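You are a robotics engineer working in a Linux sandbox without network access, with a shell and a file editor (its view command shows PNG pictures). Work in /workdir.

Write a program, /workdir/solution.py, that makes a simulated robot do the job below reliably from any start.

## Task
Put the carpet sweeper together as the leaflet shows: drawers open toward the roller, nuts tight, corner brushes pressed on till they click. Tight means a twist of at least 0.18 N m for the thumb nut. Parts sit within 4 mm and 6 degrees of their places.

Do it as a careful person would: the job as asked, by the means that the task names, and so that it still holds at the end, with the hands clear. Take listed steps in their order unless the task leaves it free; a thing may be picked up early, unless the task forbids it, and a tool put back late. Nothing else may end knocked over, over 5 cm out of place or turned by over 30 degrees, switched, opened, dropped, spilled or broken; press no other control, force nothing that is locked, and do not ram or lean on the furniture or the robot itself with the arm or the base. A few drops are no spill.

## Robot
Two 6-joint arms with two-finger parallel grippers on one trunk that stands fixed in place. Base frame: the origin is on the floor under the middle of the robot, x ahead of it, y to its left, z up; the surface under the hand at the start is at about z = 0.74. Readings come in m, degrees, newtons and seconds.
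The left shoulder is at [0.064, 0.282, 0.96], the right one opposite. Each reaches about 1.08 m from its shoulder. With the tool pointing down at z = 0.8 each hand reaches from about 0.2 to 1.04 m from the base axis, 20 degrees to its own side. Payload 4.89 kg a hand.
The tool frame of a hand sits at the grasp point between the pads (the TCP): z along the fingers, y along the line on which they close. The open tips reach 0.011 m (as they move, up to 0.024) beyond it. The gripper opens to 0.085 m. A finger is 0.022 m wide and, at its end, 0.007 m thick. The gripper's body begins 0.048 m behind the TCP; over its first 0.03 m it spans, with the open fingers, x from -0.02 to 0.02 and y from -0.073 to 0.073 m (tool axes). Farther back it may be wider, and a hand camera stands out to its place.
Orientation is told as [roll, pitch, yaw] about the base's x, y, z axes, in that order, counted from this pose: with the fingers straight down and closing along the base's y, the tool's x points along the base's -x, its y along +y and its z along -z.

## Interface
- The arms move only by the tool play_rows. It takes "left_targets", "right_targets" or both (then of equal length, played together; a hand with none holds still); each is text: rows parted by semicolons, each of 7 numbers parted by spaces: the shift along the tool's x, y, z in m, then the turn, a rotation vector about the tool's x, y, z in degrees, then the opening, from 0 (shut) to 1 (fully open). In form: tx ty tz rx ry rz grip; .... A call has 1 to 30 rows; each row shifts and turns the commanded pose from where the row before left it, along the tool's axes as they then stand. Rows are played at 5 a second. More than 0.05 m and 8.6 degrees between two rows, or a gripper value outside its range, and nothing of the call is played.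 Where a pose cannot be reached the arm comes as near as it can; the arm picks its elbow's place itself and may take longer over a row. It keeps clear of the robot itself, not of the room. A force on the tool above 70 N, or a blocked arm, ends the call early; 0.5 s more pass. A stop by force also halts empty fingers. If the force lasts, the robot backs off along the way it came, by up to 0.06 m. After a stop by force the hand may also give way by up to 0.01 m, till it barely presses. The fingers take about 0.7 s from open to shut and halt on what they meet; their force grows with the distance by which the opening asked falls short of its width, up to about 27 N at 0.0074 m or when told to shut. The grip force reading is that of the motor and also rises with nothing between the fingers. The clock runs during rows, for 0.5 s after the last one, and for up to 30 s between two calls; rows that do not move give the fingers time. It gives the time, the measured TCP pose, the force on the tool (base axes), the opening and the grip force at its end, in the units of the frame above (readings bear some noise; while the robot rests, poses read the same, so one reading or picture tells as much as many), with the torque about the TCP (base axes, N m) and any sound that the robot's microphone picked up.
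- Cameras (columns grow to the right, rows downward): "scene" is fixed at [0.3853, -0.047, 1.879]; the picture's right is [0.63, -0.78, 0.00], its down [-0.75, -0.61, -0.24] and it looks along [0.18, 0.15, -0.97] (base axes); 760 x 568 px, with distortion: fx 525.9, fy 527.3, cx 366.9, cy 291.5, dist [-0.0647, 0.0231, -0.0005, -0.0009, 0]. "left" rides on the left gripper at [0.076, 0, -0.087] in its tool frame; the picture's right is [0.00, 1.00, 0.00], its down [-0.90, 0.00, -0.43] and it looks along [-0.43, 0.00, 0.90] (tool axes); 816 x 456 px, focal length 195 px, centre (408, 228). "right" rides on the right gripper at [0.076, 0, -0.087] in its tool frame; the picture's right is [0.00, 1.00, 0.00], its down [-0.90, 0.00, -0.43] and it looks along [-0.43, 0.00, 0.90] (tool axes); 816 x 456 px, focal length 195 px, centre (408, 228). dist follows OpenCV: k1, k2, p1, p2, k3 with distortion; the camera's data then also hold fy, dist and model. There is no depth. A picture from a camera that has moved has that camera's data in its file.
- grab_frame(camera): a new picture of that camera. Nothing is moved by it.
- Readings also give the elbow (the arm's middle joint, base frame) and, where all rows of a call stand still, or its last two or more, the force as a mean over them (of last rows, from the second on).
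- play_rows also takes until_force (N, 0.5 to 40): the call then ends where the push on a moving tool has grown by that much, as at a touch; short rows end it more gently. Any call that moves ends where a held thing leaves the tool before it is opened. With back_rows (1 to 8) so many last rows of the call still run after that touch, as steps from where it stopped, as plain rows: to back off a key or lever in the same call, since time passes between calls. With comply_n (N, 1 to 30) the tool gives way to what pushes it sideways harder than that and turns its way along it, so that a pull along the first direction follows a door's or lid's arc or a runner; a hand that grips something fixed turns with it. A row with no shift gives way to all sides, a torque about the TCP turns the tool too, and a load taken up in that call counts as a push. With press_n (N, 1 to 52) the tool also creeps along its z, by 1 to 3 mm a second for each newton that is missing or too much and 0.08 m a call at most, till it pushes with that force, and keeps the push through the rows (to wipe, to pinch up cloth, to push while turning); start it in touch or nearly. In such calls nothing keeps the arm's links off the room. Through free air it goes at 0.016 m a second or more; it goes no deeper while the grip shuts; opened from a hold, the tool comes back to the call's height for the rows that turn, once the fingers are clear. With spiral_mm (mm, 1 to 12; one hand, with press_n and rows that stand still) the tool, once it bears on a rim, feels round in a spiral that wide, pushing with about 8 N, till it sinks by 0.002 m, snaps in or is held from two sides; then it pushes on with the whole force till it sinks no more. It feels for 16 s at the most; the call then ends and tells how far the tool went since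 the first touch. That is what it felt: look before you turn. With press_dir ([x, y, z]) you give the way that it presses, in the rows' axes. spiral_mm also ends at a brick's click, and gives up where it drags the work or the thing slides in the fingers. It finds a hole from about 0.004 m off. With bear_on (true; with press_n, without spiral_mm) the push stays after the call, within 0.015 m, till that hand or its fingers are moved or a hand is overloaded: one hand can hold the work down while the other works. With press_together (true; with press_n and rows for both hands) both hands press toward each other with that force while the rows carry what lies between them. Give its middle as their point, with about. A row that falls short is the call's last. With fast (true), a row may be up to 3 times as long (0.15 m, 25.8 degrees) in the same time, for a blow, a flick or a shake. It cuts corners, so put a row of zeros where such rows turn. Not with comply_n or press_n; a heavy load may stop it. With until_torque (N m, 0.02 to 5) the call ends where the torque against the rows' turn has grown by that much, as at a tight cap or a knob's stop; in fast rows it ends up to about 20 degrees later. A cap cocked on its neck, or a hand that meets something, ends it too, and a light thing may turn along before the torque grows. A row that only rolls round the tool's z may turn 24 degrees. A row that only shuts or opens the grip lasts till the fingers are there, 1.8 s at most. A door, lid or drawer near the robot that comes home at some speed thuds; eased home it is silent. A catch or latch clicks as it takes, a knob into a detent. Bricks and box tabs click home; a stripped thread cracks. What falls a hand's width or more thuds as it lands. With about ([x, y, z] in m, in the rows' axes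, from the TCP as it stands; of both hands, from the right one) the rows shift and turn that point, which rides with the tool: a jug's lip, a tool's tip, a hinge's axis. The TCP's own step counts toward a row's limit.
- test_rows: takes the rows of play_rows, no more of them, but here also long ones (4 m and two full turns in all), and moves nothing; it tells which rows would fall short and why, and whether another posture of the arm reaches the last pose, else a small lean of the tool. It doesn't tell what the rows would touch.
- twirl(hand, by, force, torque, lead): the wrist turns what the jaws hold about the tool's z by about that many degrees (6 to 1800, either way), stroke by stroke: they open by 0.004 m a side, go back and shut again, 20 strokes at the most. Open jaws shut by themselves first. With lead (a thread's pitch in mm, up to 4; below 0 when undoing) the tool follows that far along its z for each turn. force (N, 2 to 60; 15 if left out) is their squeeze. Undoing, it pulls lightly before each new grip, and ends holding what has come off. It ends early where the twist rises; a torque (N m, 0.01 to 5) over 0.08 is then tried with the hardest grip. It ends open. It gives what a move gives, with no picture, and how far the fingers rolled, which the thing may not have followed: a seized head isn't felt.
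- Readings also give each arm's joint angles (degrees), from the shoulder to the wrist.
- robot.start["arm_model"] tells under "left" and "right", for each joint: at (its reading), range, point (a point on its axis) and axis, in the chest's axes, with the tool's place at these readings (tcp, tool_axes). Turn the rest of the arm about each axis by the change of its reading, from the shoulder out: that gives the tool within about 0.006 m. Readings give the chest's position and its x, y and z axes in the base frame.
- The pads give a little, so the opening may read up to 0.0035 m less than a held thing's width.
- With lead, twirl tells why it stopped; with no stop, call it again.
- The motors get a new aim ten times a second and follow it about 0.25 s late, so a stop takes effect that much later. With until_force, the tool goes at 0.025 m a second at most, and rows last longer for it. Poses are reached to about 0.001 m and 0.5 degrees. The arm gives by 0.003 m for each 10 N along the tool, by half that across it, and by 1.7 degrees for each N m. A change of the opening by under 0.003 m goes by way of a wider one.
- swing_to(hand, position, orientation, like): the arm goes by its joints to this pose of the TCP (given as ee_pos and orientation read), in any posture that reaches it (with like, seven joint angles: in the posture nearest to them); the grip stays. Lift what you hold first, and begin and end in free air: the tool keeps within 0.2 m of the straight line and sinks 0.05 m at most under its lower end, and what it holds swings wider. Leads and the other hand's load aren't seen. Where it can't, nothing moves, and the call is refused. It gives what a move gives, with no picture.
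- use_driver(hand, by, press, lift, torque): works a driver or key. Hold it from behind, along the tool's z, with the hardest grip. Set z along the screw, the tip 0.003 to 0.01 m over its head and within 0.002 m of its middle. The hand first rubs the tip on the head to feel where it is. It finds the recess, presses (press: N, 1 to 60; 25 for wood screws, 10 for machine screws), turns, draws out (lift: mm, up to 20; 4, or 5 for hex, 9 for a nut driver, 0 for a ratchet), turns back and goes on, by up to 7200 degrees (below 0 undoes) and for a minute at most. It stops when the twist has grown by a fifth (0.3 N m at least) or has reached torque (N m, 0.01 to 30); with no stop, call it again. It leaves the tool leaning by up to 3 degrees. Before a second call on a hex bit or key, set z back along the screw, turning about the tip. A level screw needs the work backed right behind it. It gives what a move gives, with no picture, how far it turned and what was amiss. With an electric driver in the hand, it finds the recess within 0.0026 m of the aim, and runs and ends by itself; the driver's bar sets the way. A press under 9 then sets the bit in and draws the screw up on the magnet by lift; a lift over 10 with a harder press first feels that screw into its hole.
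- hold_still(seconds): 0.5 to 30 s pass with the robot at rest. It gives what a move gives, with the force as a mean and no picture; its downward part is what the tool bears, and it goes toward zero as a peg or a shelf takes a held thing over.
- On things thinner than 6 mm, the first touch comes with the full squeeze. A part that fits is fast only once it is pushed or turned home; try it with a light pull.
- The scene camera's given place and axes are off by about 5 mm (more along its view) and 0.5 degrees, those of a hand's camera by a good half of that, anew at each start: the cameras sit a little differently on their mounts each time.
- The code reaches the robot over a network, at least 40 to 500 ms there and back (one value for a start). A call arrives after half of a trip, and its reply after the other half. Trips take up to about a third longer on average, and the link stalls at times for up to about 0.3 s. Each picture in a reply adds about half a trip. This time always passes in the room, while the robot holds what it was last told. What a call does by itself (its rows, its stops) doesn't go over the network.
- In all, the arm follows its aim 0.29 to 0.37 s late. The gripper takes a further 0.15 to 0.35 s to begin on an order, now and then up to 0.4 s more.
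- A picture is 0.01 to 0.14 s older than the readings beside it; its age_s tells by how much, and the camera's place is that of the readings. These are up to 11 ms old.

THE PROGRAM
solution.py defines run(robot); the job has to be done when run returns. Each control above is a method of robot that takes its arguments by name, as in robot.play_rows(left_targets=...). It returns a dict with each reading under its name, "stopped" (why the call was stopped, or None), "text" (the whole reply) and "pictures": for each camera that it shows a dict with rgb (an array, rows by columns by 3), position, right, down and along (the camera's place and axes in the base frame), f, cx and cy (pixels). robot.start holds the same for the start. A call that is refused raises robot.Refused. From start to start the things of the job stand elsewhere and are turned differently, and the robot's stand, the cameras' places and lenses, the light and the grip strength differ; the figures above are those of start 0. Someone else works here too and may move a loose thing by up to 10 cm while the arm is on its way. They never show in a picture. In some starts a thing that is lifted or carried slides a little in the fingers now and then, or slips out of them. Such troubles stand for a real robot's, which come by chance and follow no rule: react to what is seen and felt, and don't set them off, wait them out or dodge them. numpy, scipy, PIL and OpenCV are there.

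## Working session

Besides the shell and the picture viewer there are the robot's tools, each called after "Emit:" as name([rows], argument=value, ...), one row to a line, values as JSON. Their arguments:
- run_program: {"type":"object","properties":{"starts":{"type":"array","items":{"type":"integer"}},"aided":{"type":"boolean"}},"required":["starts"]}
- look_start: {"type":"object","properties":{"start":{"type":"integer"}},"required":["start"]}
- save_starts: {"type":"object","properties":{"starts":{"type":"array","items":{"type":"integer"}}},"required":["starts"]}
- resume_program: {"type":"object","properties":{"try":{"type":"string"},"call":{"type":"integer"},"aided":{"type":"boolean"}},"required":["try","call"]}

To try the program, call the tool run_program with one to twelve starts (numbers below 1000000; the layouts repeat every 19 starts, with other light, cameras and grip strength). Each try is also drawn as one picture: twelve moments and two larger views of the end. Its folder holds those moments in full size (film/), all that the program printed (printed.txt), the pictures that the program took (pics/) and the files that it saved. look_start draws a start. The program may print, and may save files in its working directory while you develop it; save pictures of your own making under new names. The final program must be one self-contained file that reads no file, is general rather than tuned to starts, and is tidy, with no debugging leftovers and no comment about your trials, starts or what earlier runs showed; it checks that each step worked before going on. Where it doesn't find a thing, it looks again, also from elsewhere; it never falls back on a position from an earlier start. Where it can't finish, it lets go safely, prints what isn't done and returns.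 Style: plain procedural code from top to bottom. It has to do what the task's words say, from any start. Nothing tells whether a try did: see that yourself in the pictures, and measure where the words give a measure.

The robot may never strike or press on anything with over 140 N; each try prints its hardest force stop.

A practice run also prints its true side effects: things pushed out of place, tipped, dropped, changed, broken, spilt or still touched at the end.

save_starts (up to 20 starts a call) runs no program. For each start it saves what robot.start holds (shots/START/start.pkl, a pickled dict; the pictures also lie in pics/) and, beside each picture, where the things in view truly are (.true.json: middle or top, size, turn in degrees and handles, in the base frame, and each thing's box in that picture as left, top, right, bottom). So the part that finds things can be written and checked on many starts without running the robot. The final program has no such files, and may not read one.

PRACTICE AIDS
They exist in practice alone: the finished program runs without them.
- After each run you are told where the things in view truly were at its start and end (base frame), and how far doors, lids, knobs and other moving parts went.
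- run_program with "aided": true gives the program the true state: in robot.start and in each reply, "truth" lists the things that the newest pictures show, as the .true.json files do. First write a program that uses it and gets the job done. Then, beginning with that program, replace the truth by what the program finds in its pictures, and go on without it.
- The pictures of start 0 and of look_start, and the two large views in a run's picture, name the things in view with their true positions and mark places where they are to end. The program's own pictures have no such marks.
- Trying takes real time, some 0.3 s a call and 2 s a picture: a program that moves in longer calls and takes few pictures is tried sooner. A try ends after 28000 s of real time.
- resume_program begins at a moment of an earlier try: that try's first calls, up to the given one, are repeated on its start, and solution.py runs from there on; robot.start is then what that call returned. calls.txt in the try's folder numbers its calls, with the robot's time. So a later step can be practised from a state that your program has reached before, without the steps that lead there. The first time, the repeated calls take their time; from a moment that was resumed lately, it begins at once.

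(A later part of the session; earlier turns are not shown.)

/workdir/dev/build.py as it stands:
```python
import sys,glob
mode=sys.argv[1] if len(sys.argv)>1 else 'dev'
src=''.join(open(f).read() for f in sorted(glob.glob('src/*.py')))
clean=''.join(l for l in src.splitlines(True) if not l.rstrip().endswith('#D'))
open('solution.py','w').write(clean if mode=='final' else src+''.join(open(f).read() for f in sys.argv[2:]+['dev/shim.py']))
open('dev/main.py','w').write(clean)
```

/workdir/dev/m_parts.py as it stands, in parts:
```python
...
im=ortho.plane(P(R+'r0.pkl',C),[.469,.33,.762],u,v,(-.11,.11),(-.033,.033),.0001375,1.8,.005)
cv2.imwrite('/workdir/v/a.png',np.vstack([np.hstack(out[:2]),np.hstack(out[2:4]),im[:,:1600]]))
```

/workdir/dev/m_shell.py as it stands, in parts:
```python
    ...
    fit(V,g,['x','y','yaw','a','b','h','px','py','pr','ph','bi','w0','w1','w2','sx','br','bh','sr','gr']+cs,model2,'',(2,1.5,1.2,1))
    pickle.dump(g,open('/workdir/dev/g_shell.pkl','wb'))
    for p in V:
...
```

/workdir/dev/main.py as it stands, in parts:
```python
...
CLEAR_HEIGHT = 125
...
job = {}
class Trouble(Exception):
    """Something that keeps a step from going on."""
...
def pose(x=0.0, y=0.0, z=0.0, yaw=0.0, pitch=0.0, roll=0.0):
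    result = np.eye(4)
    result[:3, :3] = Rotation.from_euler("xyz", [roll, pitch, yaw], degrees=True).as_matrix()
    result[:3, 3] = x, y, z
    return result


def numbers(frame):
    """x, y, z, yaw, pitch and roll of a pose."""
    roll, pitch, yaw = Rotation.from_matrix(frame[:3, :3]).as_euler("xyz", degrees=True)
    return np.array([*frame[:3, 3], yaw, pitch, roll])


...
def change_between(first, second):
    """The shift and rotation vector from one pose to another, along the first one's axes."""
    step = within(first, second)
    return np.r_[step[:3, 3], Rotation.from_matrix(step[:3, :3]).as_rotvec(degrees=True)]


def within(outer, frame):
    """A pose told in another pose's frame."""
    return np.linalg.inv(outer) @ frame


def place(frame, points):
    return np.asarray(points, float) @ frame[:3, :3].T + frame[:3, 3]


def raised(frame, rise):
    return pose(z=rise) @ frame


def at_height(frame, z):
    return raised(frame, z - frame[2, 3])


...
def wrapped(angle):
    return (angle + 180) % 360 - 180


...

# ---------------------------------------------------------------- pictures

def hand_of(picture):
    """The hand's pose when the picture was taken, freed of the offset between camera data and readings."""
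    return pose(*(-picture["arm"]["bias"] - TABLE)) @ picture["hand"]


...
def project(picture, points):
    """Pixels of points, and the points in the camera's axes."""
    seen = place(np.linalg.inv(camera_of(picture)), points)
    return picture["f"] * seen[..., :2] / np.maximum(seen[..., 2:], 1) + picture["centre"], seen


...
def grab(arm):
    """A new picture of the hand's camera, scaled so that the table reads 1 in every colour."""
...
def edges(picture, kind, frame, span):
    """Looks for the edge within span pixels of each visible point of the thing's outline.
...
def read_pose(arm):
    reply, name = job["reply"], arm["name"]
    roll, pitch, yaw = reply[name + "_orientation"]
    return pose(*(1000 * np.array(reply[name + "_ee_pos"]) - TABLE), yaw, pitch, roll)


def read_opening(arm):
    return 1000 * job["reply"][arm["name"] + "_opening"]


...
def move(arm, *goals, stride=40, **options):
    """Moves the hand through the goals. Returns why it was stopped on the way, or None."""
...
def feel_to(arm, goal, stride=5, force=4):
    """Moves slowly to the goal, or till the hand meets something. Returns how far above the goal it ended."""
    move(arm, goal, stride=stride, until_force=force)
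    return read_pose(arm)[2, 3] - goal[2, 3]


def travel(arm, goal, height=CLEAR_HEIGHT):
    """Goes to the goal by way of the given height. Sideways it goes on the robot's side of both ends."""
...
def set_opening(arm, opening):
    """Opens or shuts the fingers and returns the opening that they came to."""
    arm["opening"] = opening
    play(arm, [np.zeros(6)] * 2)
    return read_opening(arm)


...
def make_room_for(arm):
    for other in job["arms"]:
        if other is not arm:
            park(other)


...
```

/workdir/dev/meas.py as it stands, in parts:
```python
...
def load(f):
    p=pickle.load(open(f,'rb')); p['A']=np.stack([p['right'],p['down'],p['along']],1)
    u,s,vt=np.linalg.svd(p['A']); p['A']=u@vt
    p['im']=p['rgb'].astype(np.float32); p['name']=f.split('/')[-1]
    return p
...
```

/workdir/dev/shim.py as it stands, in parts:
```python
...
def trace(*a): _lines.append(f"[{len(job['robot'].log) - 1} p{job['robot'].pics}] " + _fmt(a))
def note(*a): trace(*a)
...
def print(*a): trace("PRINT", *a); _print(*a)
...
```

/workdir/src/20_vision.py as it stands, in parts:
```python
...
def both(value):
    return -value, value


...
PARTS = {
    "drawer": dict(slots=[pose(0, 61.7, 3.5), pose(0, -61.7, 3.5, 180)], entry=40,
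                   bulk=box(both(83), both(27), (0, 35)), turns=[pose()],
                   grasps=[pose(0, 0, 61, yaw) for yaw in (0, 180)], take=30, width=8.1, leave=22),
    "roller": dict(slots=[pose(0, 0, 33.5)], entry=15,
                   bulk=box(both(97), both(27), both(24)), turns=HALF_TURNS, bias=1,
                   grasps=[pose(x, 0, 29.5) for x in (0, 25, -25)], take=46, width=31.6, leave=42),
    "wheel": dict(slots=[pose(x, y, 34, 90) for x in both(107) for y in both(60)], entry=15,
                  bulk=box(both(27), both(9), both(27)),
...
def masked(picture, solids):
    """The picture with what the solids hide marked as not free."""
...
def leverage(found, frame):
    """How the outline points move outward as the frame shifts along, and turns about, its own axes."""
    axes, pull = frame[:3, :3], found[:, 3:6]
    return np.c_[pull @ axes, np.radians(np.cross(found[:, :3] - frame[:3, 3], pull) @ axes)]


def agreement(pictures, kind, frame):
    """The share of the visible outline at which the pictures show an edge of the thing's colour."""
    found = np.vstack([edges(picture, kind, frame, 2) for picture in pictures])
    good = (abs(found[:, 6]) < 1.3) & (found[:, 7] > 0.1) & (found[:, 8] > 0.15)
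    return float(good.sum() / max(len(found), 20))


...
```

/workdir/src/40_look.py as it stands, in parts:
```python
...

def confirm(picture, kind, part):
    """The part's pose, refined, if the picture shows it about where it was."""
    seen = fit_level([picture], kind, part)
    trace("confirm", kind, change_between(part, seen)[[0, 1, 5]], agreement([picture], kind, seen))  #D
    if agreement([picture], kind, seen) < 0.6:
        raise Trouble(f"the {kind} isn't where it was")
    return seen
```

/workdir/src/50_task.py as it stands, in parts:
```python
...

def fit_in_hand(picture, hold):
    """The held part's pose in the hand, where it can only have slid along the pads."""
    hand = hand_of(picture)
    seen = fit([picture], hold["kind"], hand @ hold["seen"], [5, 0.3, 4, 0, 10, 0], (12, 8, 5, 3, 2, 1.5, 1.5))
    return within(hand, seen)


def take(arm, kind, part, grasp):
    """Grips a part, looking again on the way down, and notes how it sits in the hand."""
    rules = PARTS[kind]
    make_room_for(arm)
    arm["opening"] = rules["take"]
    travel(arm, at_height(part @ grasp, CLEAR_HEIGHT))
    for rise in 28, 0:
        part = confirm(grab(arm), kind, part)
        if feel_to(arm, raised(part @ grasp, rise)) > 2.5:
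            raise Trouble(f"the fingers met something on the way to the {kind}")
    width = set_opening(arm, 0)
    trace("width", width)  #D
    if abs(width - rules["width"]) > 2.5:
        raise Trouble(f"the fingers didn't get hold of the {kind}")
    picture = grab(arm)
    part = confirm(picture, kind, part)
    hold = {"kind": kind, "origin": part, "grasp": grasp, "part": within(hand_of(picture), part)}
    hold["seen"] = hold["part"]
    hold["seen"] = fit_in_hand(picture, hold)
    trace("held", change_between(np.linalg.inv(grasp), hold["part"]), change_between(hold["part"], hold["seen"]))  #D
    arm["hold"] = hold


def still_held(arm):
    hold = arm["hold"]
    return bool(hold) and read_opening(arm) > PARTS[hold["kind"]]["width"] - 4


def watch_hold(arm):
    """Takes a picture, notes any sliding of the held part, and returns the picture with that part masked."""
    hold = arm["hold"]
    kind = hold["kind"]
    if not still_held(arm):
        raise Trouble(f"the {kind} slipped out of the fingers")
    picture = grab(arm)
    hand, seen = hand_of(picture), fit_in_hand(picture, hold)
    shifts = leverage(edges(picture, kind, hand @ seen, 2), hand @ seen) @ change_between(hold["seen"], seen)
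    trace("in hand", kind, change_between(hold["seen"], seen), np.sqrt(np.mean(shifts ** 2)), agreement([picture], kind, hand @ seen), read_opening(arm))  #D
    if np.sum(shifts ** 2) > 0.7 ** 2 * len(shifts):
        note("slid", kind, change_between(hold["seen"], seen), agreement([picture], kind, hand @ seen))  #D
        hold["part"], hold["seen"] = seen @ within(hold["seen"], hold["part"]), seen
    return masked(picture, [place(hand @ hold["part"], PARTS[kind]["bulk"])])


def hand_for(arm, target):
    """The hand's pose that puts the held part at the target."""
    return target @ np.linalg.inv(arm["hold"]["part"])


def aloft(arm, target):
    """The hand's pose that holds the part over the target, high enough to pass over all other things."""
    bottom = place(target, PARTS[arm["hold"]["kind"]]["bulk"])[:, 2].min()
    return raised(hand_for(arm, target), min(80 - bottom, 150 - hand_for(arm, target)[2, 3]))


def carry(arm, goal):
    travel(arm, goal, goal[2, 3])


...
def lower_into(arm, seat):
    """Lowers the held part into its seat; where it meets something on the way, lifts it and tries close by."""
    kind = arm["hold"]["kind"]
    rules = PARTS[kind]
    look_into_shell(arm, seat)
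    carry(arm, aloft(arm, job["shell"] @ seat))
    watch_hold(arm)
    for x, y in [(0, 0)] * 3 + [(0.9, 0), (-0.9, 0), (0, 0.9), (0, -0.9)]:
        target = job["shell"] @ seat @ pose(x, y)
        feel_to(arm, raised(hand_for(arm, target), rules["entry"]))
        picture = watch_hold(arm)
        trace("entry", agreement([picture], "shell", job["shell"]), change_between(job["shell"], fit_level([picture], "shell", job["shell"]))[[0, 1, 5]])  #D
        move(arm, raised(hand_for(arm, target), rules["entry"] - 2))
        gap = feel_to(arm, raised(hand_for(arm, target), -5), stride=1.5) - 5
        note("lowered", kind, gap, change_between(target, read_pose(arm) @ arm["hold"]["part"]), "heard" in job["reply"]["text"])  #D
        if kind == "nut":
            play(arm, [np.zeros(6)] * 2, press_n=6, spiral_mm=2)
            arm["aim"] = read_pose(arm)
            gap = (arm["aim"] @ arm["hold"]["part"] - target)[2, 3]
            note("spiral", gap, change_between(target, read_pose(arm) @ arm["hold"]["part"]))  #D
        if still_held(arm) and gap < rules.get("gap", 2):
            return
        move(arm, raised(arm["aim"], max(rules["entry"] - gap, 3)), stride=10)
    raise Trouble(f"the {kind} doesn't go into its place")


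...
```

View /workdir/runs/013_start5/film.png

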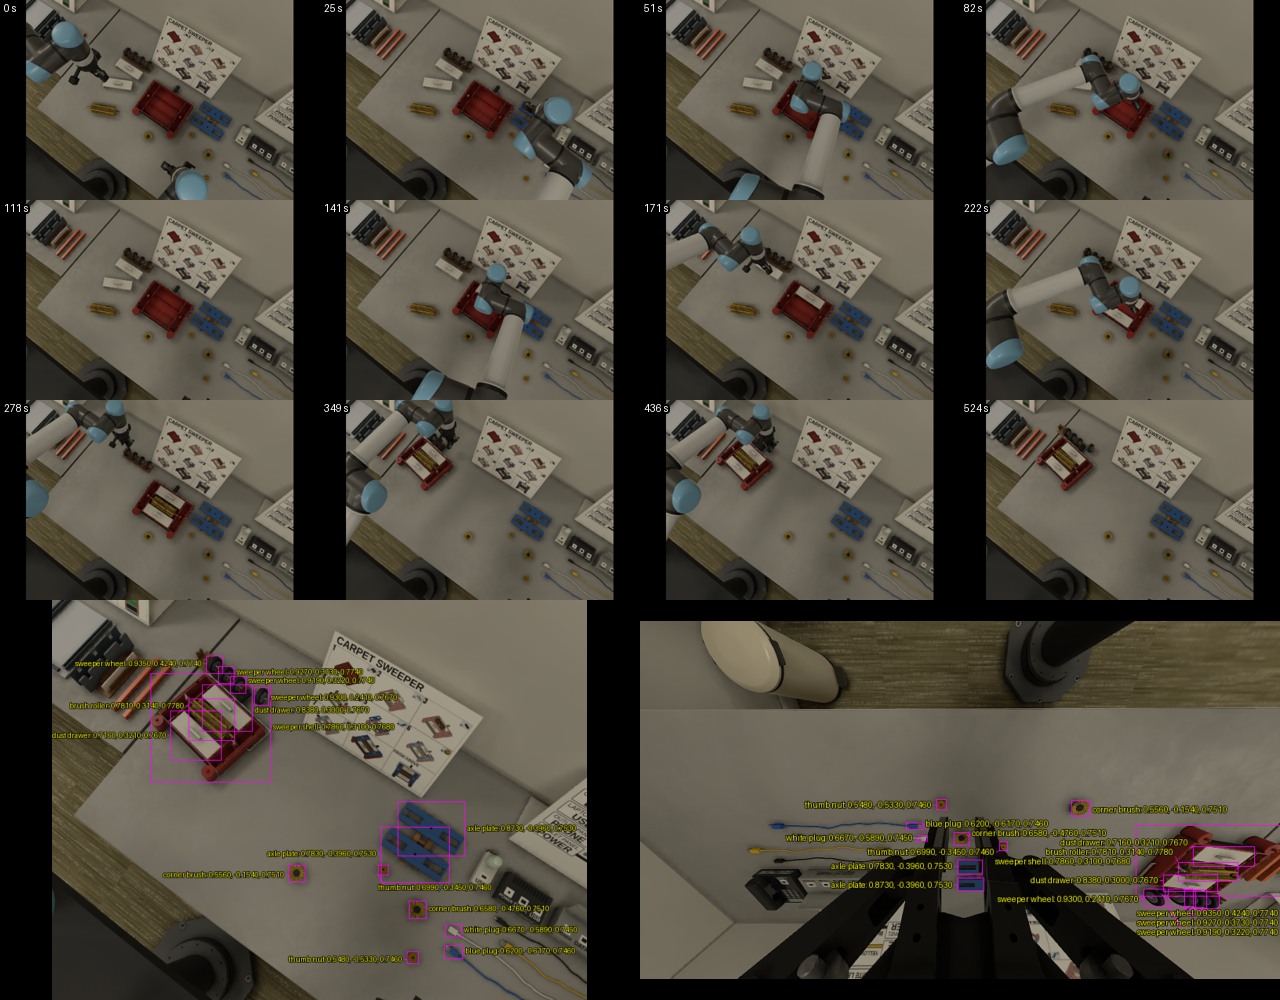

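```bash
cd /workdir && cat > dev/off.py <<'E'
"""offline helpers: load logged pictures (by the trace's p number) through main.grab"""
import sys,pickle,glob,numpy as np,cv2,os,json
sys.path.insert(0,'/workdir/dev')
import main as M
np.set_printoptions(precision=2,suppress=True,linewidth=200)
class Fake:
    def grab_frame(s,camera): return {'pictures':{camera:s.shot}}
_c={}
def run(d):
    d=d if d.startswith('/') else '/workdir/runs/'+d
    if d not in _c:
        log,tags=pickle.load(open(d+'/log.pkl','rb'))
        files=sorted(glob.glob(d+'/pics/*.png'),key=lambda f:int(os.path.basename(f).split('_')[0])); files=[f for f in files if not os.path.basename(f).startswith('000')]
        _c[d]=log,tags,files
    return _c[d]
def pic(d,k,final=False):
    """picture number k (1-based); sets job state as it was then"""
    log,tags,files=run(d); i,st=tags[k-1]; n,kw,r=log[i]; h=kw['camera']
    last=next(x[2] for x in log[i::-1] if 'left_ee_pos' in x[2])
    arm=dict(st['arms'][h]); arm['bias']=arm['bias'].copy(); arm['mount']=tags[-1][1]['arms'][h]['mount'] if final else arm['mount']
    f=Fake(); f.shot=dict(r['pictures'][h]); f.shot['rgb']=cv2.imread(files[k-1])[:,:,::-1]
    M.job.update(robot=f,reply=last,fitted=list(st['fitted']),shell=st['shell'])
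    p=M.grab(arm); p.update(label=f"{d.split('/')[-1]} p{k}",truth=r.get('truth'),shell=st['shell'],hold=arm['hold'],read=last); return p
def draw(p,items=(),crop=None,sc=2,mask=True,size=None,at=None,gain=.5):
    im=np.clip((p['image'][:,:,::-1]*gain)**.7*255,0,255).astype(np.uint8)
    im=cv2.resize(im,None,fx=sc,fy=sc,interpolation=cv2.INTER_CUBIC)
    if mask:
        cs,_=cv2.findContours(cv2.resize(np.uint8(p['free']),None,fx=sc,fy=sc,interpolation=cv2.INTER_NEAREST),cv2.RETR_LIST,cv2.CHAIN_APPROX_SIMPLE); cv2.drawContours(im,cs,-1,(255,0,255),1)
    c=None if at is None else M.project(p,np.array([at],float))[0][0]
    for kind,F in items:
        e=M.edges(p,kind,F,2)
        if len(e)==0: continue
        uv=M.project(p,e[:,:3])[0]; c=uv.mean(0) if c is None else c
        for (u,v),r in zip(uv,e):
            cv2.circle(im,(int((u+.5)*sc),int((v+.5)*sc)),1,(0,255,0) if r[7]>.1 and abs(r[6])<1.3 and r[8]>.15 else (255,255,0),-1)
    if size is not None:
        c=(408,228) if c is None else c
        x=int(np.clip(c[0]-size[0]/2,0,816-size[0])); y=int(np.clip(c[1]-size[1]/2,0,456-size[1])); crop=(x,y,x+size[0],y+size[1])
    if crop: im=im[int(crop[1]*sc):int(crop[3]*sc),int(crop[0]*sc):int(crop[2]*sc)]
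    im=np.ascontiguousarray(im); cv2.putText(im,p['label'],(3,12),0,.4,(255,255,255),1)
    return im
def sheet(ims,cols,out='/workdir/v/a.png'):
    h=max(i.shape[0] for i in ims); w=max(i.shape[1] for i in ims)
    W=np.zeros((h*((len(ims)+cols-1)//cols),w*cols,3),np.uint8)
    for k,i in enumerate(ims): W[(k//cols)*h:(k//cols)*h+i.shape[0],(k%cols)*w:(k%cols)*w+i.shape[1]]=i
    cv2.imwrite(out,W)
E
cd dev && python3 - <<'E'
from off import *
ims=[]
for d,ks in (('013_start1',(53,54,56,57)),('013_start0',(59,60,63,67)),('013_start5',(53,55,56,57))):
    h=pic(d,ks[1])['hold']
    for k in ks:
        p=pic(d,k); ims.append(draw(p,[('wheel',M.hand_of(p)@h['seen'])],sc=2.5,crop=(345,150,471,290)))
sheet(ims,4)
E
```

```text
(no output)
```

View /workdir/v/a.png

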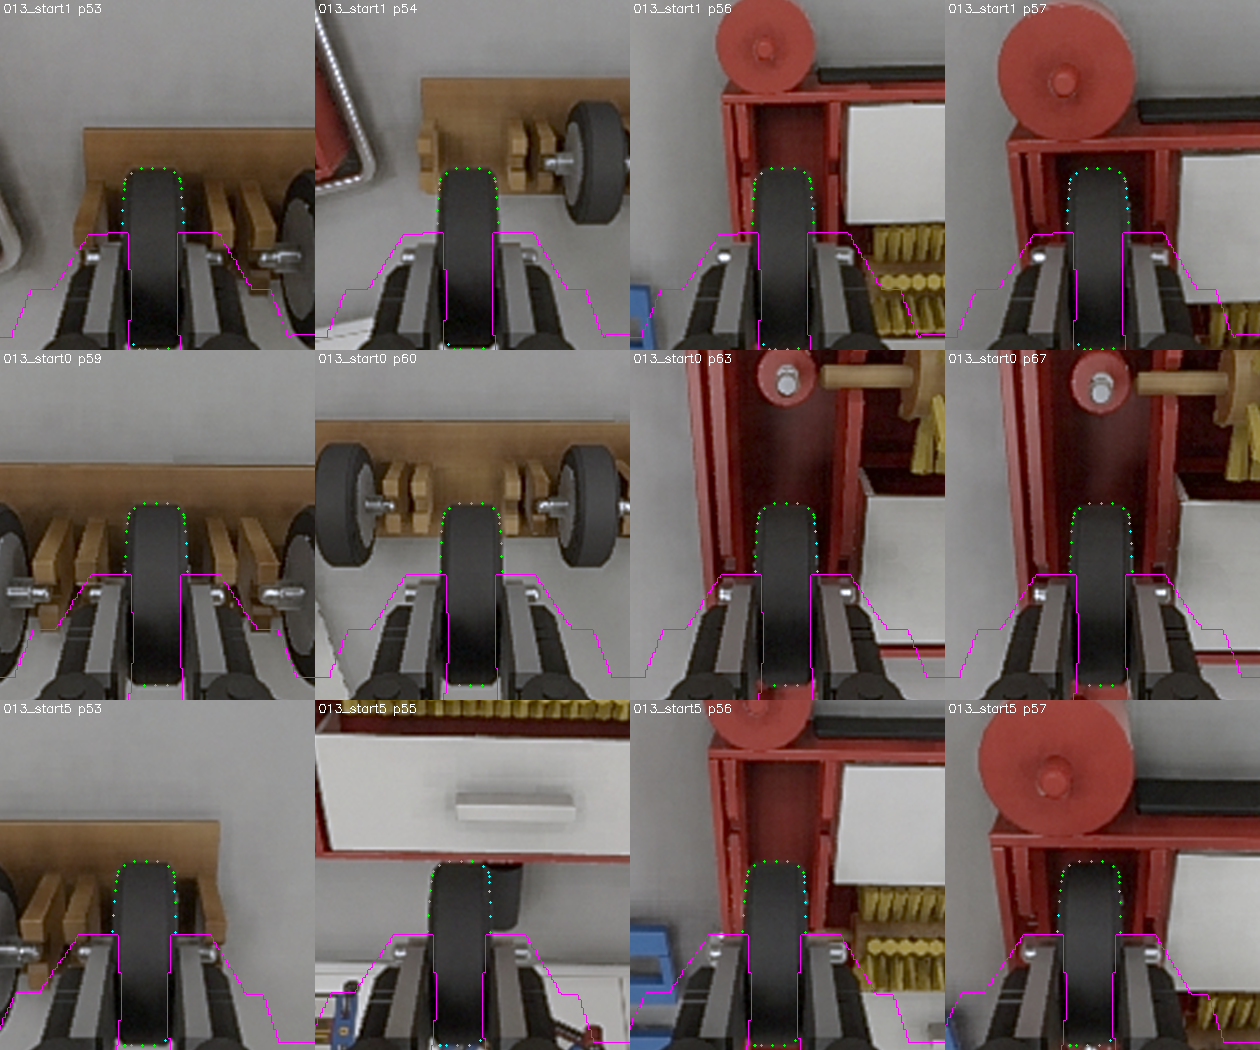

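```bash
cd /workdir && python3 - <<'E'
p='src/50_task.py'; s=open(p).read()
a=s.index('def take(arm'); b=s.index('def still_held')
s=s[:a]+'''def take(arm, kind, part, grasp):
    """Grips a part, looking again on the way down, and notes how it sits in the hand."""
    rules = PARTS[kind]
    make_room_for(arm)
    arm["opening"] = rules["take"]
    travel(arm, at_height(part @ grasp, CLEAR_HEIGHT))
    blocked = feel_to(arm, raised(part @ grasp, 28)) > 2.5
    part = confirm(grab(arm), kind, part)
    if blocked or feel_to(arm, part @ grasp) > 2.5:
        raise Trouble(f"the fingers met something on the way to the {kind}")
    width = set_opening(arm, 0)
    trace("width", width)  #D
    if abs(width - rules["width"]) > 2.5:
        raise Trouble(f"the fingers didn't get hold of the {kind}")
    picture = grab(arm)
    hand = hand_of(picture)
    x, y, z, yaw, pitch, roll = numbers(within(hand, confirm(picture, kind, part, 0.45)))
    held = pose(x, 0, z, 180 * round(yaw / 180), pitch, roll)
    hold = {"kind": kind, "origin": hand @ held, "grasp": grasp, "part": held, "seen": held}
    hold["seen"] = fit_in_hand(picture, hold, (3, 2, 1.5, 1.5))
    trace("held", change_between(np.linalg.inv(grasp), hold["part"]), y, wrapped(2 * yaw) / 2, change_between(hold["part"], hold["seen"]))  #D
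    arm["hold"] = hold


'''+s[b:]
s=s.replace('''def fit_in_hand(picture, hold):''','''def fit_in_hand(picture, hold, spans):''').replace('''[5, 0.3, 4, 0, 10, 0], (12, 8, 5, 3, 2, 1.5, 1.5))''','''[5, 0.3, 4, 0, 10, 0.2], spans)''')
a=s.index('    hand, seen = hand_of(picture), fit_in_hand'); b=s.index('    return masked(picture, [place(hand @ hold')
s=s[:a]+'''    hand = hand_of(picture)
    fits = [fit_in_hand(picture, hold, spans) for spans in ((4, 3, 2, 1.5, 1.5), (12, 8, 5, 3, 2, 1.5, 1.5))]
    before, *shares = (agreement([picture], kind, hand @ frame) for frame in [hold["seen"]] + fits)
    seen = fits[int(np.argmax(shares))]
    shifts = leverage(edges(picture, kind, hand @ seen, 2), hand @ seen) @ change_between(hold["seen"], seen)
    trace("in hand", kind, change_between(hold["seen"], seen), np.sqrt(np.mean(shifts ** 2)), before, *shares, read_opening(arm))  #D
    if max(shares) > max(before + 0.07, 0.65) and np.mean(shifts ** 2) > 0.8 ** 2:
        note("slid", kind, change_between(hold["seen"], seen))  #D
        hold["part"], hold["seen"] = seen @ within(hold["seen"], hold["part"]), seen
'''+s[b:]
a=s.index('    bottom = place(target, PARTS[arm'); b=s.index('def carry(')
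s=s[:a]+'''    hold, hand = arm["hold"], hand_for(arm, target)
    sits = hold["part"], np.linalg.inv(hold["grasp"])
    bottom = min(place(hand @ sit, PARTS[hold["kind"]]["bulk"])[:, 2].min() for sit in sits)
    return raised(hand, 80 - bottom)


'''+s[b:]
s=s.replace('''    carry(arm, aloft(arm, job["shell"] @ seat))
    watch_hold(arm)
    for x, y in [(0, 0)] * 3 + [(0.9, 0), (-0.9, 0), (0, 0.9), (0, -0.9)]:''','''    carry(arm, aloft(arm, job["shell"] @ seat))
    for x, y in [(0, 0)] * 2 + [(0.9, 0), (-0.9, 0), (0, 0.9), (0, -0.9)]:''')
s=s.replace('''        move(arm, raised(hand_for(arm, target), rules["entry"] - 2))
''','''        if np.linalg.norm(change_between(raised(hand_for(arm, target), rules["entry"]), arm["aim"])) > 1.5:
            feel_to(arm, raised(hand_for(arm, target), rules["entry"]))
''')
open(p,'w').write(s)
p='src/40_look.py'; s=open(p).read()
s=s.replace('def confirm(picture, kind, part):','def confirm(picture, kind, part, least=0.6):').replace('if agreement([picture], kind, seen) < 0.6:','if agreement([picture], kind, seen) < least:')
open(p,'w').write(s)
p='src/20_vision.py'; s=open(p).read()
s=s.replace('''slots=[pose(0, 0, 33.5)], entry=15,''','''slots=[pose(0, 0, 33.5)], entry=15, gap=5,''').replace('''for y in both(60)], entry=15,''','''for y in both(60)], entry=15, gap=5,''')
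open(p,'w').write(s)
E
python3 dev/build.py dev
cat > dev/inhand.py <<'E'
"""true in-hand positions from aided runs"""
from off import *
NAME=dict(drawer='dust drawer',roller='brush roller',wheel='sweeper wheel',plate='axle plate',nut='thumb nut',brush='corner brush')
for d in sys.argv[1:]:
    log,tags,_=run(d); prev=None
    for k,(i,st) in enumerate(tags,1):
        n,kw,r=log[i]; h=kw['camera']; a=st['arms'][h]
        if not a['hold']: prev=None; continue
        M.job['reply']=next(x[2] for x in log[i::-1] if 'left_ee_pos' in x[2]); H=M.read_pose(a)
        c=[(M.place(np.linalg.inv(H),1000*np.array(t['centre'])-M.TABLE),t) for t in r.get('truth') or [] if t['name']==NAME[a['hold']['kind']]]
        if not c: continue
        c,t=min(c,key=lambda c:np.linalg.norm(c[0]))
        if prev is None: prev=c; first=a['hold']['part']
        if np.linalg.norm(c-prev)>1.8: print(d,'p%d'%k,a['hold']['kind'],'moved',c-prev,'tilt',t['tilt']); prev=c
E
cd dev; python3 inhand.py 012_start0 012_start1 013_start0 013_start1 013_start5 013_start13; grep -n "drawer isn't" -B4 -A6 ../runs/013_start0/trace.txt | cut -c1-170
```

```text
012_start0 p77 wheel moved [-0.8   1.79  1.82] tilt 96
012_start0 p79 wheel moved [-1.36  0.72  1.69] tilt 99
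012_start0 p93 wheel moved [-0.27  1.45  1.4 ] tilt 93
013_start0 p27 drawer moved [ 0.25  3.06 -4.8 ] tilt 6
013_start0 p31 drawer moved [-0.92 -1.65  0.2 ] tilt 4
013_start0 p78 wheel moved [-1.15 -1.15  1.6 ] tilt 90
013_start0 p79 wheel moved [-4.15  0.73  5.47] tilt 90
013_start0 p93 wheel moved [-3.58 -0.53  4.24] tilt 90
013_start0 p94 wheel moved [-1.58  0.49  2.99] tilt 90
013_start0 p108 wheel moved [-4.48  0.19  4.78] tilt 90
013_start0 p109 wheel moved [-6.36 -0.36 11.08] tilt 90
013_start0 p125 wheel moved [-3.22 -0.06  5.9 ] tilt 90
013_start0 p136 wheel moved [ 1.17  0.29 -6.  ] tilt 91
013_start0 p138 wheel moved [-4.61  0.12  1.34] tilt 90
013_start0 p139 wheel moved [-8.62 -1.01  5.08] tilt 90
013_start0 p140 wheel moved [-7.82  0.9  10.43] tilt 90
013_start0 p141 wheel moved [-1.53 -0.14  8.13] tilt 90
013_start0 p142 wheel moved [-0.45 -0.64  6.49] tilt 90
013_start1 p61 wheel moved [-4.35  0.15  5.29] tilt 90
013_start5 p61 wheel moved [-6.82  0.47  6.91] tilt 90
013_start13 p84 wheel moved [-1.68  0.29  4.69] tilt 90
013_start13 p85 wheel moved [-2.31 -0.13  3.25] tilt 90
013_start13 p98 wheel moved [-4.78  0.07  3.57] tilt 91
013_start13 p99 wheel moved [-6.01 -0.36  6.95] tilt 90
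013_start13 p113 wheel moved [-3.51 -0.71  3.57] tilt 90
013_start13 p114 wheel moved [-3.99  0.44  3.29] tilt 90
013_start13 p115 wheel moved [-5.58  0.73  6.12] tilt 90
013_start13 p116 wheel moved [-1.17 -0.3   1.97] tilt 90
013_start13 p128 wheel moved [-5.82  0.86  1.85] tilt 90
013_start13 p129 wheel moved [-5.8   0.5   2.99] tilt 90
013_start13 p130 wheel moved [-6.9   0.31  6.55] tilt 90
013_start13 p131 wheel moved [-2.4  -0.73  4.46] tilt 90
013_start13 p132 wheel moved [-2.39  0.32  5.63] tilt 91
013_start13 p133 wheel moved [-0.83  0.44  2.34] tilt 91
013_start13 p143 wheel moved [-4.28 -0.53  1.12] tilt 90
013_start13 p144 wheel moved [-8.44 -0.29 10.35] tilt 90
013_start13 p145 wheel moved [-4.3   0.35  4.07] tilt 90
013_start13 p146 wheel moved [-2.5   0.3   9.49] tilt 90
32-[115 p34] drawer side 0.79
33-[115 p34] plan drawer [689. 338.4 0. -84.8] left [-84.8 0. ] [458. 78.3 64.5 3.3 0. ] direct
34-[118 p35] confirm drawer [-0.4 0.8 0. ] 1.00
35-[120 p36] confirm drawer [-4. -0.2 -2.8] 0.19
36:[120 p36] PRINT Trying again: the drawer isn't where it was.
37-[125 p37] close look drawer [689.6 338.6 0. 95.2] [706.7 404.3 0. 92.2]
38-[128 p38] confirm drawer [ 0.3 -0.3 0.1] 1.00
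39-[128 p38] drawer side 0.80
40-[128 p38] plan drawer [706.4 404. 0. -87.8] left [-87.8 0. ] [458. 78.3 64.5 3.3 0. ] direct
41-[131 p39] confirm drawer [-0.3 0.8 -0. ] 1.00
42-[133 p40] confirm drawer [-0.1 -0.4 0. ] 1.00
```

Emit:
run_program(starts=[0,5], aided=true)

```text
start 0: the program ran to its end; ended at 1323 s after 527 calls; force stops 0; side effects: none; picture: runs/014_start0/film.png
truly, at the start (base frame, m): sweeper shell middle [0.462, 0.027, 0.768], turned 3.0 degrees; brush roller middle [0.469, 0.33, 0.765], turned 24.0 degrees; sweeper wheel middle [0.82, 0.437, 0.774], turned 170.0 degrees; sweeper wheel middle [0.811, 0.386, 0.774], turned 170.0 degrees; sweeper wheel middle [0.802, 0.335, 0.774], turned 170.0 degrees; sweeper wheel middle [0.794, 0.284, 0.774], turned 170.0 degrees; dust drawer middle [0.605, 0.348, 0.764], turned -95.0 degrees; axle plate middle [0.663, -0.305, 0.753], turned 8.0 degrees; dust drawer middle [0.69, 0.339, 0.764], turned -85.0 degrees; axle plate middle [0.752, -0.292, 0.753], turned 8.0 degrees; thumb nut middle [0.58, -0.279, 0.746], turned 26.0 degrees; corner brush middle [0.407, -0.22, 0.751], turned 135.0 degrees; thumb nut middle [0.752, -0.029, 0.746], turned 139.0 degrees; corner brush middle [0.443, -0.345, 0.751], turned 31.0 degrees; plate rest middle [0.707, -0.299, 0.745], turned -82.0 degrees; wheel cradle middle [0.806, 0.361, 0.759], turned -100.0 degrees
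truly, at the end (base frame, m): sweeper shell middle [0.462, 0.027, 0.768], turned 4.0 degrees; brush roller middle [0.46, 0.016, 0.774], turned 94.0 degrees; sweeper wheel middle [0.564, 0.083, 0.774], turned 94.0 degrees; sweeper wheel middle [0.573, -0.037, 0.774], turned 94.0 degrees; sweeper wheel middle [0.359, -0.05, 0.774], turned 94.0 degrees; sweeper wheel middle [0.351, 0.069, 0.774], turned 93.0 degrees; dust drawer middle [0.465, -0.045, 0.767], turned -176.0 degrees; axle plate middle [0.355, 0.011, 0.782], turned -176.0 degrees; dust drawer middle [0.457, 0.078, 0.767], turned 4.0 degrees; axle plate middle [0.568, 0.025, 0.782], turned -176.0 degrees; thumb nut middle [0.355, 0.01, 0.792], turned -7.0 degrees; corner brush middle [0.407, -0.22, 0.751], turned 135.0 degrees; thumb nut middle [0.568, 0.024, 0.792], turned 155.0 degrees; corner brush middle [0.457, -0.29, 0.751], turned -51.0 degrees; blue plug middle [0.52, -0.467, 0.746], turned 0.0 degrees; white plug middle [0.567, -0.439, 0.745], turned 0.0 degrees
Trying again: the left hand was stopped: stopped in row 10 (left hand): the held thing left the tool; the commanded pose is now the measured one.
Trying again: the nut isn't where it was.
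Trying again: the brush doesn't go into its place.
Trying again: the brush doesn't go into its place.
Stopped: the brush slipped out of the fingers.
Not fitted: 2 x brush

start 5: the program ran to its end; ended at 753 s after 497 calls; force stops 0; side effects: none; picture: runs/014_start5/film.png
truly, at the start (base frame, m): sweeper shell middle [0.751, -0.133, 0.768], turned -90.0 degrees; brush roller middle [0.533, 0.14, 0.765], turned 24.0 degrees; sweeper wheel middle [0.896, 0.238, 0.774], turned -180.0 degrees; sweeper wheel middle [0.896, 0.186, 0.774], turned -180.0 degrees; sweeper wheel middle [0.896, 0.134, 0.774], turned -180.0 degrees; sweeper wheel middle [0.896, 0.082, 0.774], turned -180.0 degrees; dust drawer middle [0.701, 0.163, 0.764], turned -64.0 degrees; axle plate middle [0.783, -0.396, 0.753], turned 0.0 degrees; dust drawer middle [0.813, 0.165, 0.764], turned -90.0 degrees; axle plate middle [0.873, -0.396, 0.753], turned 0.0 degrees; thumb nut middle [0.548, -0.533, 0.746], turned -165.0 degrees; corner brush middle [0.658, -0.476, 0.751], turned -36.0 degrees; thumb nut middle [0.699, -0.345, 0.746], turned -47.0 degrees; corner brush middle [0.556, -0.154, 0.751], turned 40.0 degrees; wheel cradle middle [0.895, 0.16, 0.759], turned -90.0 degrees; blue plug middle [0.62, -0.617, 0.746], turned 0.0 degrees
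truly, at the end (base frame, m): sweeper shell middle [0.751, -0.133, 0.768], turned -90.0 degrees; brush roller middle [0.74, -0.132, 0.774], turned 0.0 degrees; sweeper wheel middle [0.681, -0.24, 0.774], turned 180.0 degrees; sweeper wheel middle [0.68, -0.026, 0.774], turned 180.0 degrees; sweeper wheel middle [0.895, 0.135, 0.775], turned 166.0 degrees; sweeper wheel middle [0.894, 0.081, 0.774], turned 178.0 degrees; dust drawer middle [0.803, -0.133, 0.767], turned -90.0 degrees; axle plate middle [0.783, -0.396, 0.753], turned 0.0 degrees; dust drawer middle [0.679, -0.132, 0.767], turned 90.0 degrees; axle plate middle [0.873, -0.396, 0.753], turned 0.0 degrees; thumb nut middle [0.548, -0.533, 0.746], turned -165.0 degrees; corner brush middle [0.658, -0.476, 0.751], turned -36.0 degrees; thumb nut middle [0.699, -0.345, 0.746], turned -47.0 degrees; corner brush middle [0.556, -0.154, 0.751], turned 40.0 degrees; blue plug middle [0.62, -0.617, 0.746], turned 0.0 degrees; white plug middle [0.667, -0.589, 0.745], turned 0.0 degrees
Trying again: the wheel doesn't go into its place.
Trying again: the wheel doesn't go into its place.
Trying again: the wheel doesn't go into its place.
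Trying again: the wheel doesn't go into its place.
Trying again: the wheel doesn't go into its place.
Stopped: the wheel doesn't go into its place.
Not fitted: 3 x wheel, 2 x plate, 2 x nut, 2 x brush
```

```bash
cd /workdir; grep -v "confirm\|entry\|] shell\|width" runs/014_start0/trace.txt | awk '/leads wheel/{f=1} f' | cut -c1-175 | grep -v "in hand wheel" | head -150; cd dev; python3 inhand.py 014_start0 014_start5
```

```text
[173 p48] leads wheel [802. 335. 34. 170.] [820. 437. 34. 171.] [793. 284. 34. 170.] [811. 386. 34. 170.]
[176 p49] close look wheel [802.2 334.8 34. 170. ] [802. 334.9 34. 170.2] [793.1 283.7 34. 170.6] [810.8 386.1 34. 170.6] [819.6 437.5 34. 169.6]
[176 p49] plan wheel [802. 334.9 34. 170.2] left [-9.8 -0. ] [357.9 -48.6 69.5 -86.9 -0. ] direct
[183 p51] held [ 0.2 0. -0.7 -0.1 -0.2 -0. ] -0.00 -0.24 [-0. 0. 0.1 0. 1.5 -0. ]
[195 p54] lowered wheel 3.91 [0.6 1.2 3.9 0. 0. 0.1] False
[200 p55] seated wheel [-0.3 -0.5 0.1 0. 0. 0.1] 0.60
[203 p56] close look wheel [793.1 283.7 34. 170.6] [793. 283.2 34. 170.1] [810.8 386. 34. -9. ]
[203 p56] plan wheel [793. 283.2 34. 170.1] left [-9.9 0. ] [351.6 71.2 69.5 -86.9 -0. ] direct
[210 p58] held [ 0.2 0. 0.9 -0. -0. -0. ] 0.07 -0.14 [ 0. 0.1 -0. -0. 2.2 -0. ]
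[222 p61] lowered wheel 0.09 [ 0.5 -0.2 0.1 -0. -0.2 -0.2] False
[227 p62] seated wheel [-0.6 0.3 0.1 -0. -0. 0.1] 0.61
[230 p63] close look wheel [810.8 386. 34. -9. ] [810.6 385.9 34. 169.9] [819.3 437.1 34. 170.9]
[230 p63] plan wheel [810.6 385.9 34. 169.9] left [-10.1 0. ] [571.4 -36.9 69.5 -86.9 -0. ] direct
[237 p65] held [ 0.1 0. -0.8 -0. -0.3 -0. ] 0.20 -0.21 [-0.1 0.2 0.3 0. 0.9 -0. ]
[249 p68] lowered wheel -0.14 [-0.4 0.6 -0.1 -0. -0.2 0.2] False
[254 p69] seated wheel [-0.7 -1. 0.1 0. -0. -0.6] 0.59
[257 p70] close look wheel [819.3 437.1 34. 170.9] [819.2 438.1 34. 170.2]
[257 p70] plan wheel [819.2 438.1 34. 170.2] left [-9.8 0. ] [565.4 83. 69.5 -86.9 -0. ] direct
[264 p72] held [-0.9 0. 0.5 -0. -0.2 -0. ] 0.13 -0.19 [ 0. 0.1 0.1 -0. 2.8 -0. ]
[271 p74] slid wheel [ 0.1 0. -5.2 -0. 2.1 -0. ]
[276 p75] lowered wheel 4.11 [-0. -0.4 4.1 -0. -0.1 0. ] False
[281 p76] seated wheel [-0.2 -0.3 0.1 0. 0. 0.6] 0.67
[281 p76] leads plate [ 663. -306. 10. 98.] [ 751. -293. 10. 98.]
[286 p77] close look plate [ 662.5 -305.6 10. 98.3] [ 662.4 -305.2 10. 98.4] [ 751.1 -292.3 10. 98.4]
[286 p77] plan plate [ 662.4 -305.2 10. 98.4] right [-81.6 0. ] [352.3 55.1 59.1 93.2 0. ] direct
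[293 p79] held [ 1.7 0. 0. -0.2 -0.1 -0. ] 0.09 -0.05 [ 0.1 0.1 -0.3 0. -0.1 -0.1]
[297 p80] in hand plate [ 0. -0. -0.2 0. -0. 0. ] 0.13 0.93 0.93 0.93 58.30
[301 p81] in hand plate [ 0.1 0.2 -0.4 -0. -0.1 0.1] 0.40 0.92 0.97 0.98 58.30
[305 p82] in hand plate [ 0.2 0.1 -0.4 -0. 0. -0. ] 0.28 0.91 0.95 0.95 58.30
[306 p82] lowered plate 0.22 [ 0.7 -0.7 0.3 0.1 0.1 0.2] False
[311 p83] seated plate [ 0.9 -0.8 -0.2 -0. 0. 0. ] 0.99
[314 p84] close look plate [ 751.1 -292.3 10. 98.4] [ 751.6 -292.5 10. 98.4]
[314 p84] plan plate [ 751.6 -292.5 10. 98.4] right [-81.6 -0. ] [565.4 67.1 59.1 93.4 0. ] direct
[321 p86] held [-0.2 0. 0.5 -0.1 -0. -0. ] -0.06 0.13 [ 0.2 -0.1 -0.6 -0. -0.1 0.1]
[325 p87] in hand plate [ 0. -0.1 -0.4 -0. -0. -0. ] 0.25 0.95 0.99 0.98 57.90
[329 p88] in hand plate [ 0. 0.2 -0.3 -0. -0.1 -0. ] 0.31 0.94 0.98 0.98 57.90
[333 p89] in hand plate [ 0.1 0.2 -0.2 -0. 0. 0.1] 0.34 0.96 0.99 0.99 57.90
[334 p89] lowered plate 0.48 [ 0.2 0.3 0.5 0. -0. 0.2] False
[339 p90] seated plate [ 0.9 0.5 -0.2 0. 0. 0.3] 0.90
[339 p90] leads nut [ 579. -278. -0. 0.] [751. -29. -0. -0.]
[342 p91] close look nut [ 579. -278.3 -0. 0. ] [ 578.8 -278.6 0. -0. ]
[342 p91] plan nut [ 578.8 -278.6 0. -0. ] right [-0. -0.] [354.9 10.1 71.3 33.4 0. ] direct
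[349 p93] held [-0.3 0. -0. 0.1 -0.1 0. ] 0.16 -0.11 [-1.1 0.1 1.7 -0. -0.7 0. ]
[353 p94] in hand nut [-1. 0. 1.1 -0. 0.7 0. ] 0.06 0.91 0.91 0.91 23.90
[356 p95] in hand nut [-0.7 0. 0.9 -0. 0.4 0. ] 0.06 0.91 0.93 0.93 23.90
[360 p96] in hand nut [-1.1 -0. 1.2 -0. 1.2 -0. ] 0.08 0.98 0.98 0.98 23.90
[361 p96] lowered nut 6.16 [ 0.2 -0.1 6.2 0. -0.1 -0. ] False
[362 p96] STOP play_rows stopped in row 2 (right hand): it sank and bears again, or is held from two sides; the commanded pose is now the measured one
[362 p96] spiral 6.16 [-0.1 -0.6 6.2 0.3 -0.3 0.1]
[363 p96] twirl None 720.00 [-0.4 1.1 -0.6 0.7 -0.3 0.5]
[365 p96] twirl None 720.00 [-0.1 0.2 -1. 0.4 0.2 0.7]
[367 p96] twirl None 720.00 [-0.8 0.5 -3.3 -0.5 0.9 0.2]
[369 p96] STOP twirl the twist at the wrist rose to the torque asked for
[369 p96] twirl the twist at the wrist rose to the torque asked for 50.00 [ -0.2 0.2 -2.8 -0.2 0.2 -13.8]
[371 p96] STOP twirl the twist at the wrist rose to the torque asked for
[371 p96] twirl the twist at the wrist rose to the torque asked for 17.00 [ 0. 0.1 -2.6 -0.3 0.2 -18.6]
[377 p97] seated nut [0.4 0. 0.3 0. 0. 0. ] 1.00
[380 p98] close look nut [751.2 -29.3 -0. -0. ] [751.5 -29.4 0. -0. ]
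[380 p98] plan nut [751.5 -29.4 0. -0. ] right [-0. -0.] [567.5 23.1 71.3 33.7 0. ] direct
[384 p99] PRINT Trying again: the nut isn't where it was.
[389 p100] close look nut [751.5 -29.4 0. -0. ] [749. 68.2 0. -0. ]
[389 p100] plan nut [749. 68.2 0. -0. ] left [-60. 0.] [567.5 23.1 71.3 -26.3 0. ] direct
[398 p102] held [ 0. 0. -1.8 0.1 0.1 -0. ] 0.18 0.02 [-0.9 0.1 1.8 -0. -2.5 -0. ]
[402 p103] in hand nut [-0.9 -0. 0.9 0. 1.3 0. ] 0.07 0.89 0.88 0.88 24.00
[405 p104] in hand nut [-0.8 0. 1. -0. 1.1 0. ] 0.08 0.98 0.98 0.98 24.00
[409 p105] in hand nut [-0.7 0. 0.7 -0. 0.9 -0. ] 0.04 0.98 0.98 0.98 24.00
[410 p105] lowered nut 6.00 [ 0.6 0.5 6. 0.1 -0.1 -0.1] False
[411 p105] STOP play_rows stopped in row 2 (left hand): it sank and bears again, or is held from two sides; the commanded pose is now the measured one
[411 p105] spiral 6.00 [ 0.7 0.6 6. 0.2 -0.5 -0.1]
[412 p105] twirl None 720.00 [ 0.7 -0. -1.1 -0.2 -0.1 0.4]
[414 p105] twirl None 720.00 [ 0.6 0.4 -1.8 0.5 0.1 0.6]
[416 p105] twirl None 720.00 [ 0.2 0.5 -2.6 0.5 0.3 0.3]
[418 p105] STOP twirl the twist at the wrist rose to the torque asked for
[418 p105] twirl the twist at the wrist rose to the torque asked for 8.00 [ 0. 0.6 -2.1 0.1 0.3 -18.9]
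[420 p105] STOP twirl the twist at the wrist rose to the torque asked for
[420 p105] twirl the twist at the wrist rose to the torque asked for 20.00 [ 0.4 0.7 -2. -0.3 0.6 -22.6]
[426 p106] seated nut [ 0.6 -0.2 0.1 0. -0. 0. ] 0.88
[426 p106] leads brush [ 443. -345. -0. 0.] [ 407. -220. -0. 0.]
[431 p107] close look brush [ 442.8 -345. -0. 0. ] [ 442.5 -345.4 0. -0. ] [ 407.1 -221. 0. 0. ]
[431 p107] plan brush [ 442.5 -345.4 0. -0. ] right [-15. -0.] [582.5 -87.4 69.8 93.7 0. ] direct
[438 p109] held [ 0.2 0. -0.5 0.1 -0.2 0. ] 0.23 0.03 [-0.7 0.1 2.1 -0. -1.5 0. ]
[442 p110] in hand brush [-1.3 0. 1.4 -0. 1.2 0. ] 0.15 0.90 0.91 0.93 43.90
[445 p111] in hand brush [ 0.5 0. 0.7 -0. -1.1 -0. ] 0.71 0.66 0.71 0.72 42.80
[449 p112] in hand brush [ 0.9 0. 0. -0. -1.4 0. ] 0.55 0.72 0.72 0.72 42.80
[450 p112] lowered brush 9.22 [ 0.5 -0.1 9.2 -0. 0.2 -0.3] False
[453 p113] in hand brush [ 1. 0. 0.1 -0. -1.6 0. ] 0.71 0.71 0.72 0.76 42.80
[454 p113] lowered brush 9.22 [ 0.7 -0.2 9.2 -0. 0.2 0.2] False
[457 p114] in hand brush [ 1.2 -0. -0.2 -0. -1.5 -0. ] 0.63 0.71 0.71 0.72 42.80
[458 p114] lowered brush 9.22 [-0. -0.2 9.2 -0.1 -0.3 -0.2] False
[461 p115] in hand brush [ 1.2 -0. 0. -0. -2. 0. ] 0.73 0.67 0.71 0.72 42.80
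[462 p115] lowered brush 9.02 [ 0.2 0.4 9. 0.3 -0. 0.3] False
[465 p116] in hand brush [ 0.5 0.1 0.6 -0. -1. 0. ] 0.62 0.71 0.71 0.72 42.80
[466 p116] lowered brush 8.92 [-0.2 -0.2 8.9 -0.4 0.1 -0.2] False
[469 p117] in hand brush [ 1. 0. -0.1 -0. -1.5 -0. ] 0.58 0.71 0.76 0.74 42.80
[470 p117] lowered brush 9.22 [ 0.3 0.8 9.2 0.3 -0. -0.2] False
[471 p117] PRINT Trying again: the brush doesn't go into its place.
[474 p118] in hand brush [-0.3 0. 1.8 -0. -1.2 0. ] 0.79 0.64 0.66 0.72 42.80
[476 p118] set down 0.72
[481 p119] close look brush [ 441.4 -345. 0. -15. ] [ 442.1 -349.3 0. -0. ] [ 407. -221. 0. -0.]
[481 p119] plan brush [ 442.1 -349.3 0. -0. ] right [-15. -0.] [583.4 -87.3 69.8 93.9 0. ] direct
[488 p121] held [-0.8 0. 0.3 -0.1 0.1 0. ] 0.29 0.04 [-1. 0. 2.5 -0. -1.1 -0. ]
[492 p122] in hand brush [-1.2 -0. 1.2 -0. 1.2 -0. ] 0.14 0.91 0.95 0.95 44.10
[495 p123] in hand brush [ 0.2 0.1 0.6 -0. -0.9 -0. ] 0.46 0.62 0.67 0.66 42.60
[499 p124] in hand brush [ 0.5 0. 0.3 -0. -1. 0. ] 0.49 0.62 0.67 0.69 42.60
[500 p124] lowered brush 9.81 [-0.6 -0.2 9.8 -0.1 -0. 0. ] False
[503 p125] in hand brush [ 1.1 -0. -0.6 -0. -0.6 0. ] 0.54 0.60 0.60 0.62 42.60
[504 p125] lowered brush 10.01 [ 0.3 -0.7 10. -0. 0.1 0. ] False
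[507 p126] in hand brush [ 0.2 -0. 0.5 -0. -0.9 -0. ] 0.36 0.64 0.66 0.69 42.60
[508 p126] lowered brush 9.81 [-0.4 0.1 9.8 -0.1 0.1 0. ] False
[511 p127] in hand brush [ 0.4 -0.1 -0.2 -0. -0.7 -0. ] 0.15 0.60 0.64 0.62 42.60
[512 p127] lowered brush 10.11 [-0.5 -0.5 10.1 0.2 -0.4 0. ] False
[515 p128] in hand brush [-0. -0. 0.4 -0. -0.2 0. ] 0.25 0.62 0.71 0.64 42.60
[516 p128] lowered brush 9.51 [0.6 0.9 9.5 0.3 0.3 0. ] False
[519 p129] in hand brush [ 0.4 0. 0.9 -0. -1.4 0. ] 0.77 0.55 0.62 0.64 42.60
[520 p129] lowered brush 10.31 [-0.4 -0.5 10.3 -0.1 -0. -0.5] False
[521 p129] PRINT Trying again: the brush doesn't go into its place.
[523 p129] PRINT Stopped: the brush slipped out of the fingers.
[524 p129] HEARD ['heard: thud']
[527 p129] PRINT Not fitted: 2 x brush
014_start0 p26 drawer moved [ 0.05 -0.62 -2.2 ] tilt 0
014_start0 p39 drawer moved [ 0.59  0.43 -3.1 ] tilt 1
014_start0 p47 roller moved [ 0.55 -1.99 -0.1 ] tilt 90
014_start0 p74 wheel moved [-0.05 -0.34 -5.6 ] tilt 90
014_start0 p111 brush moved [ 0.07 -1.88  1.8 ] tilt 12
014_start0 p125 brush moved [-0.38 -2.16  0.8 ] tilt 16
```

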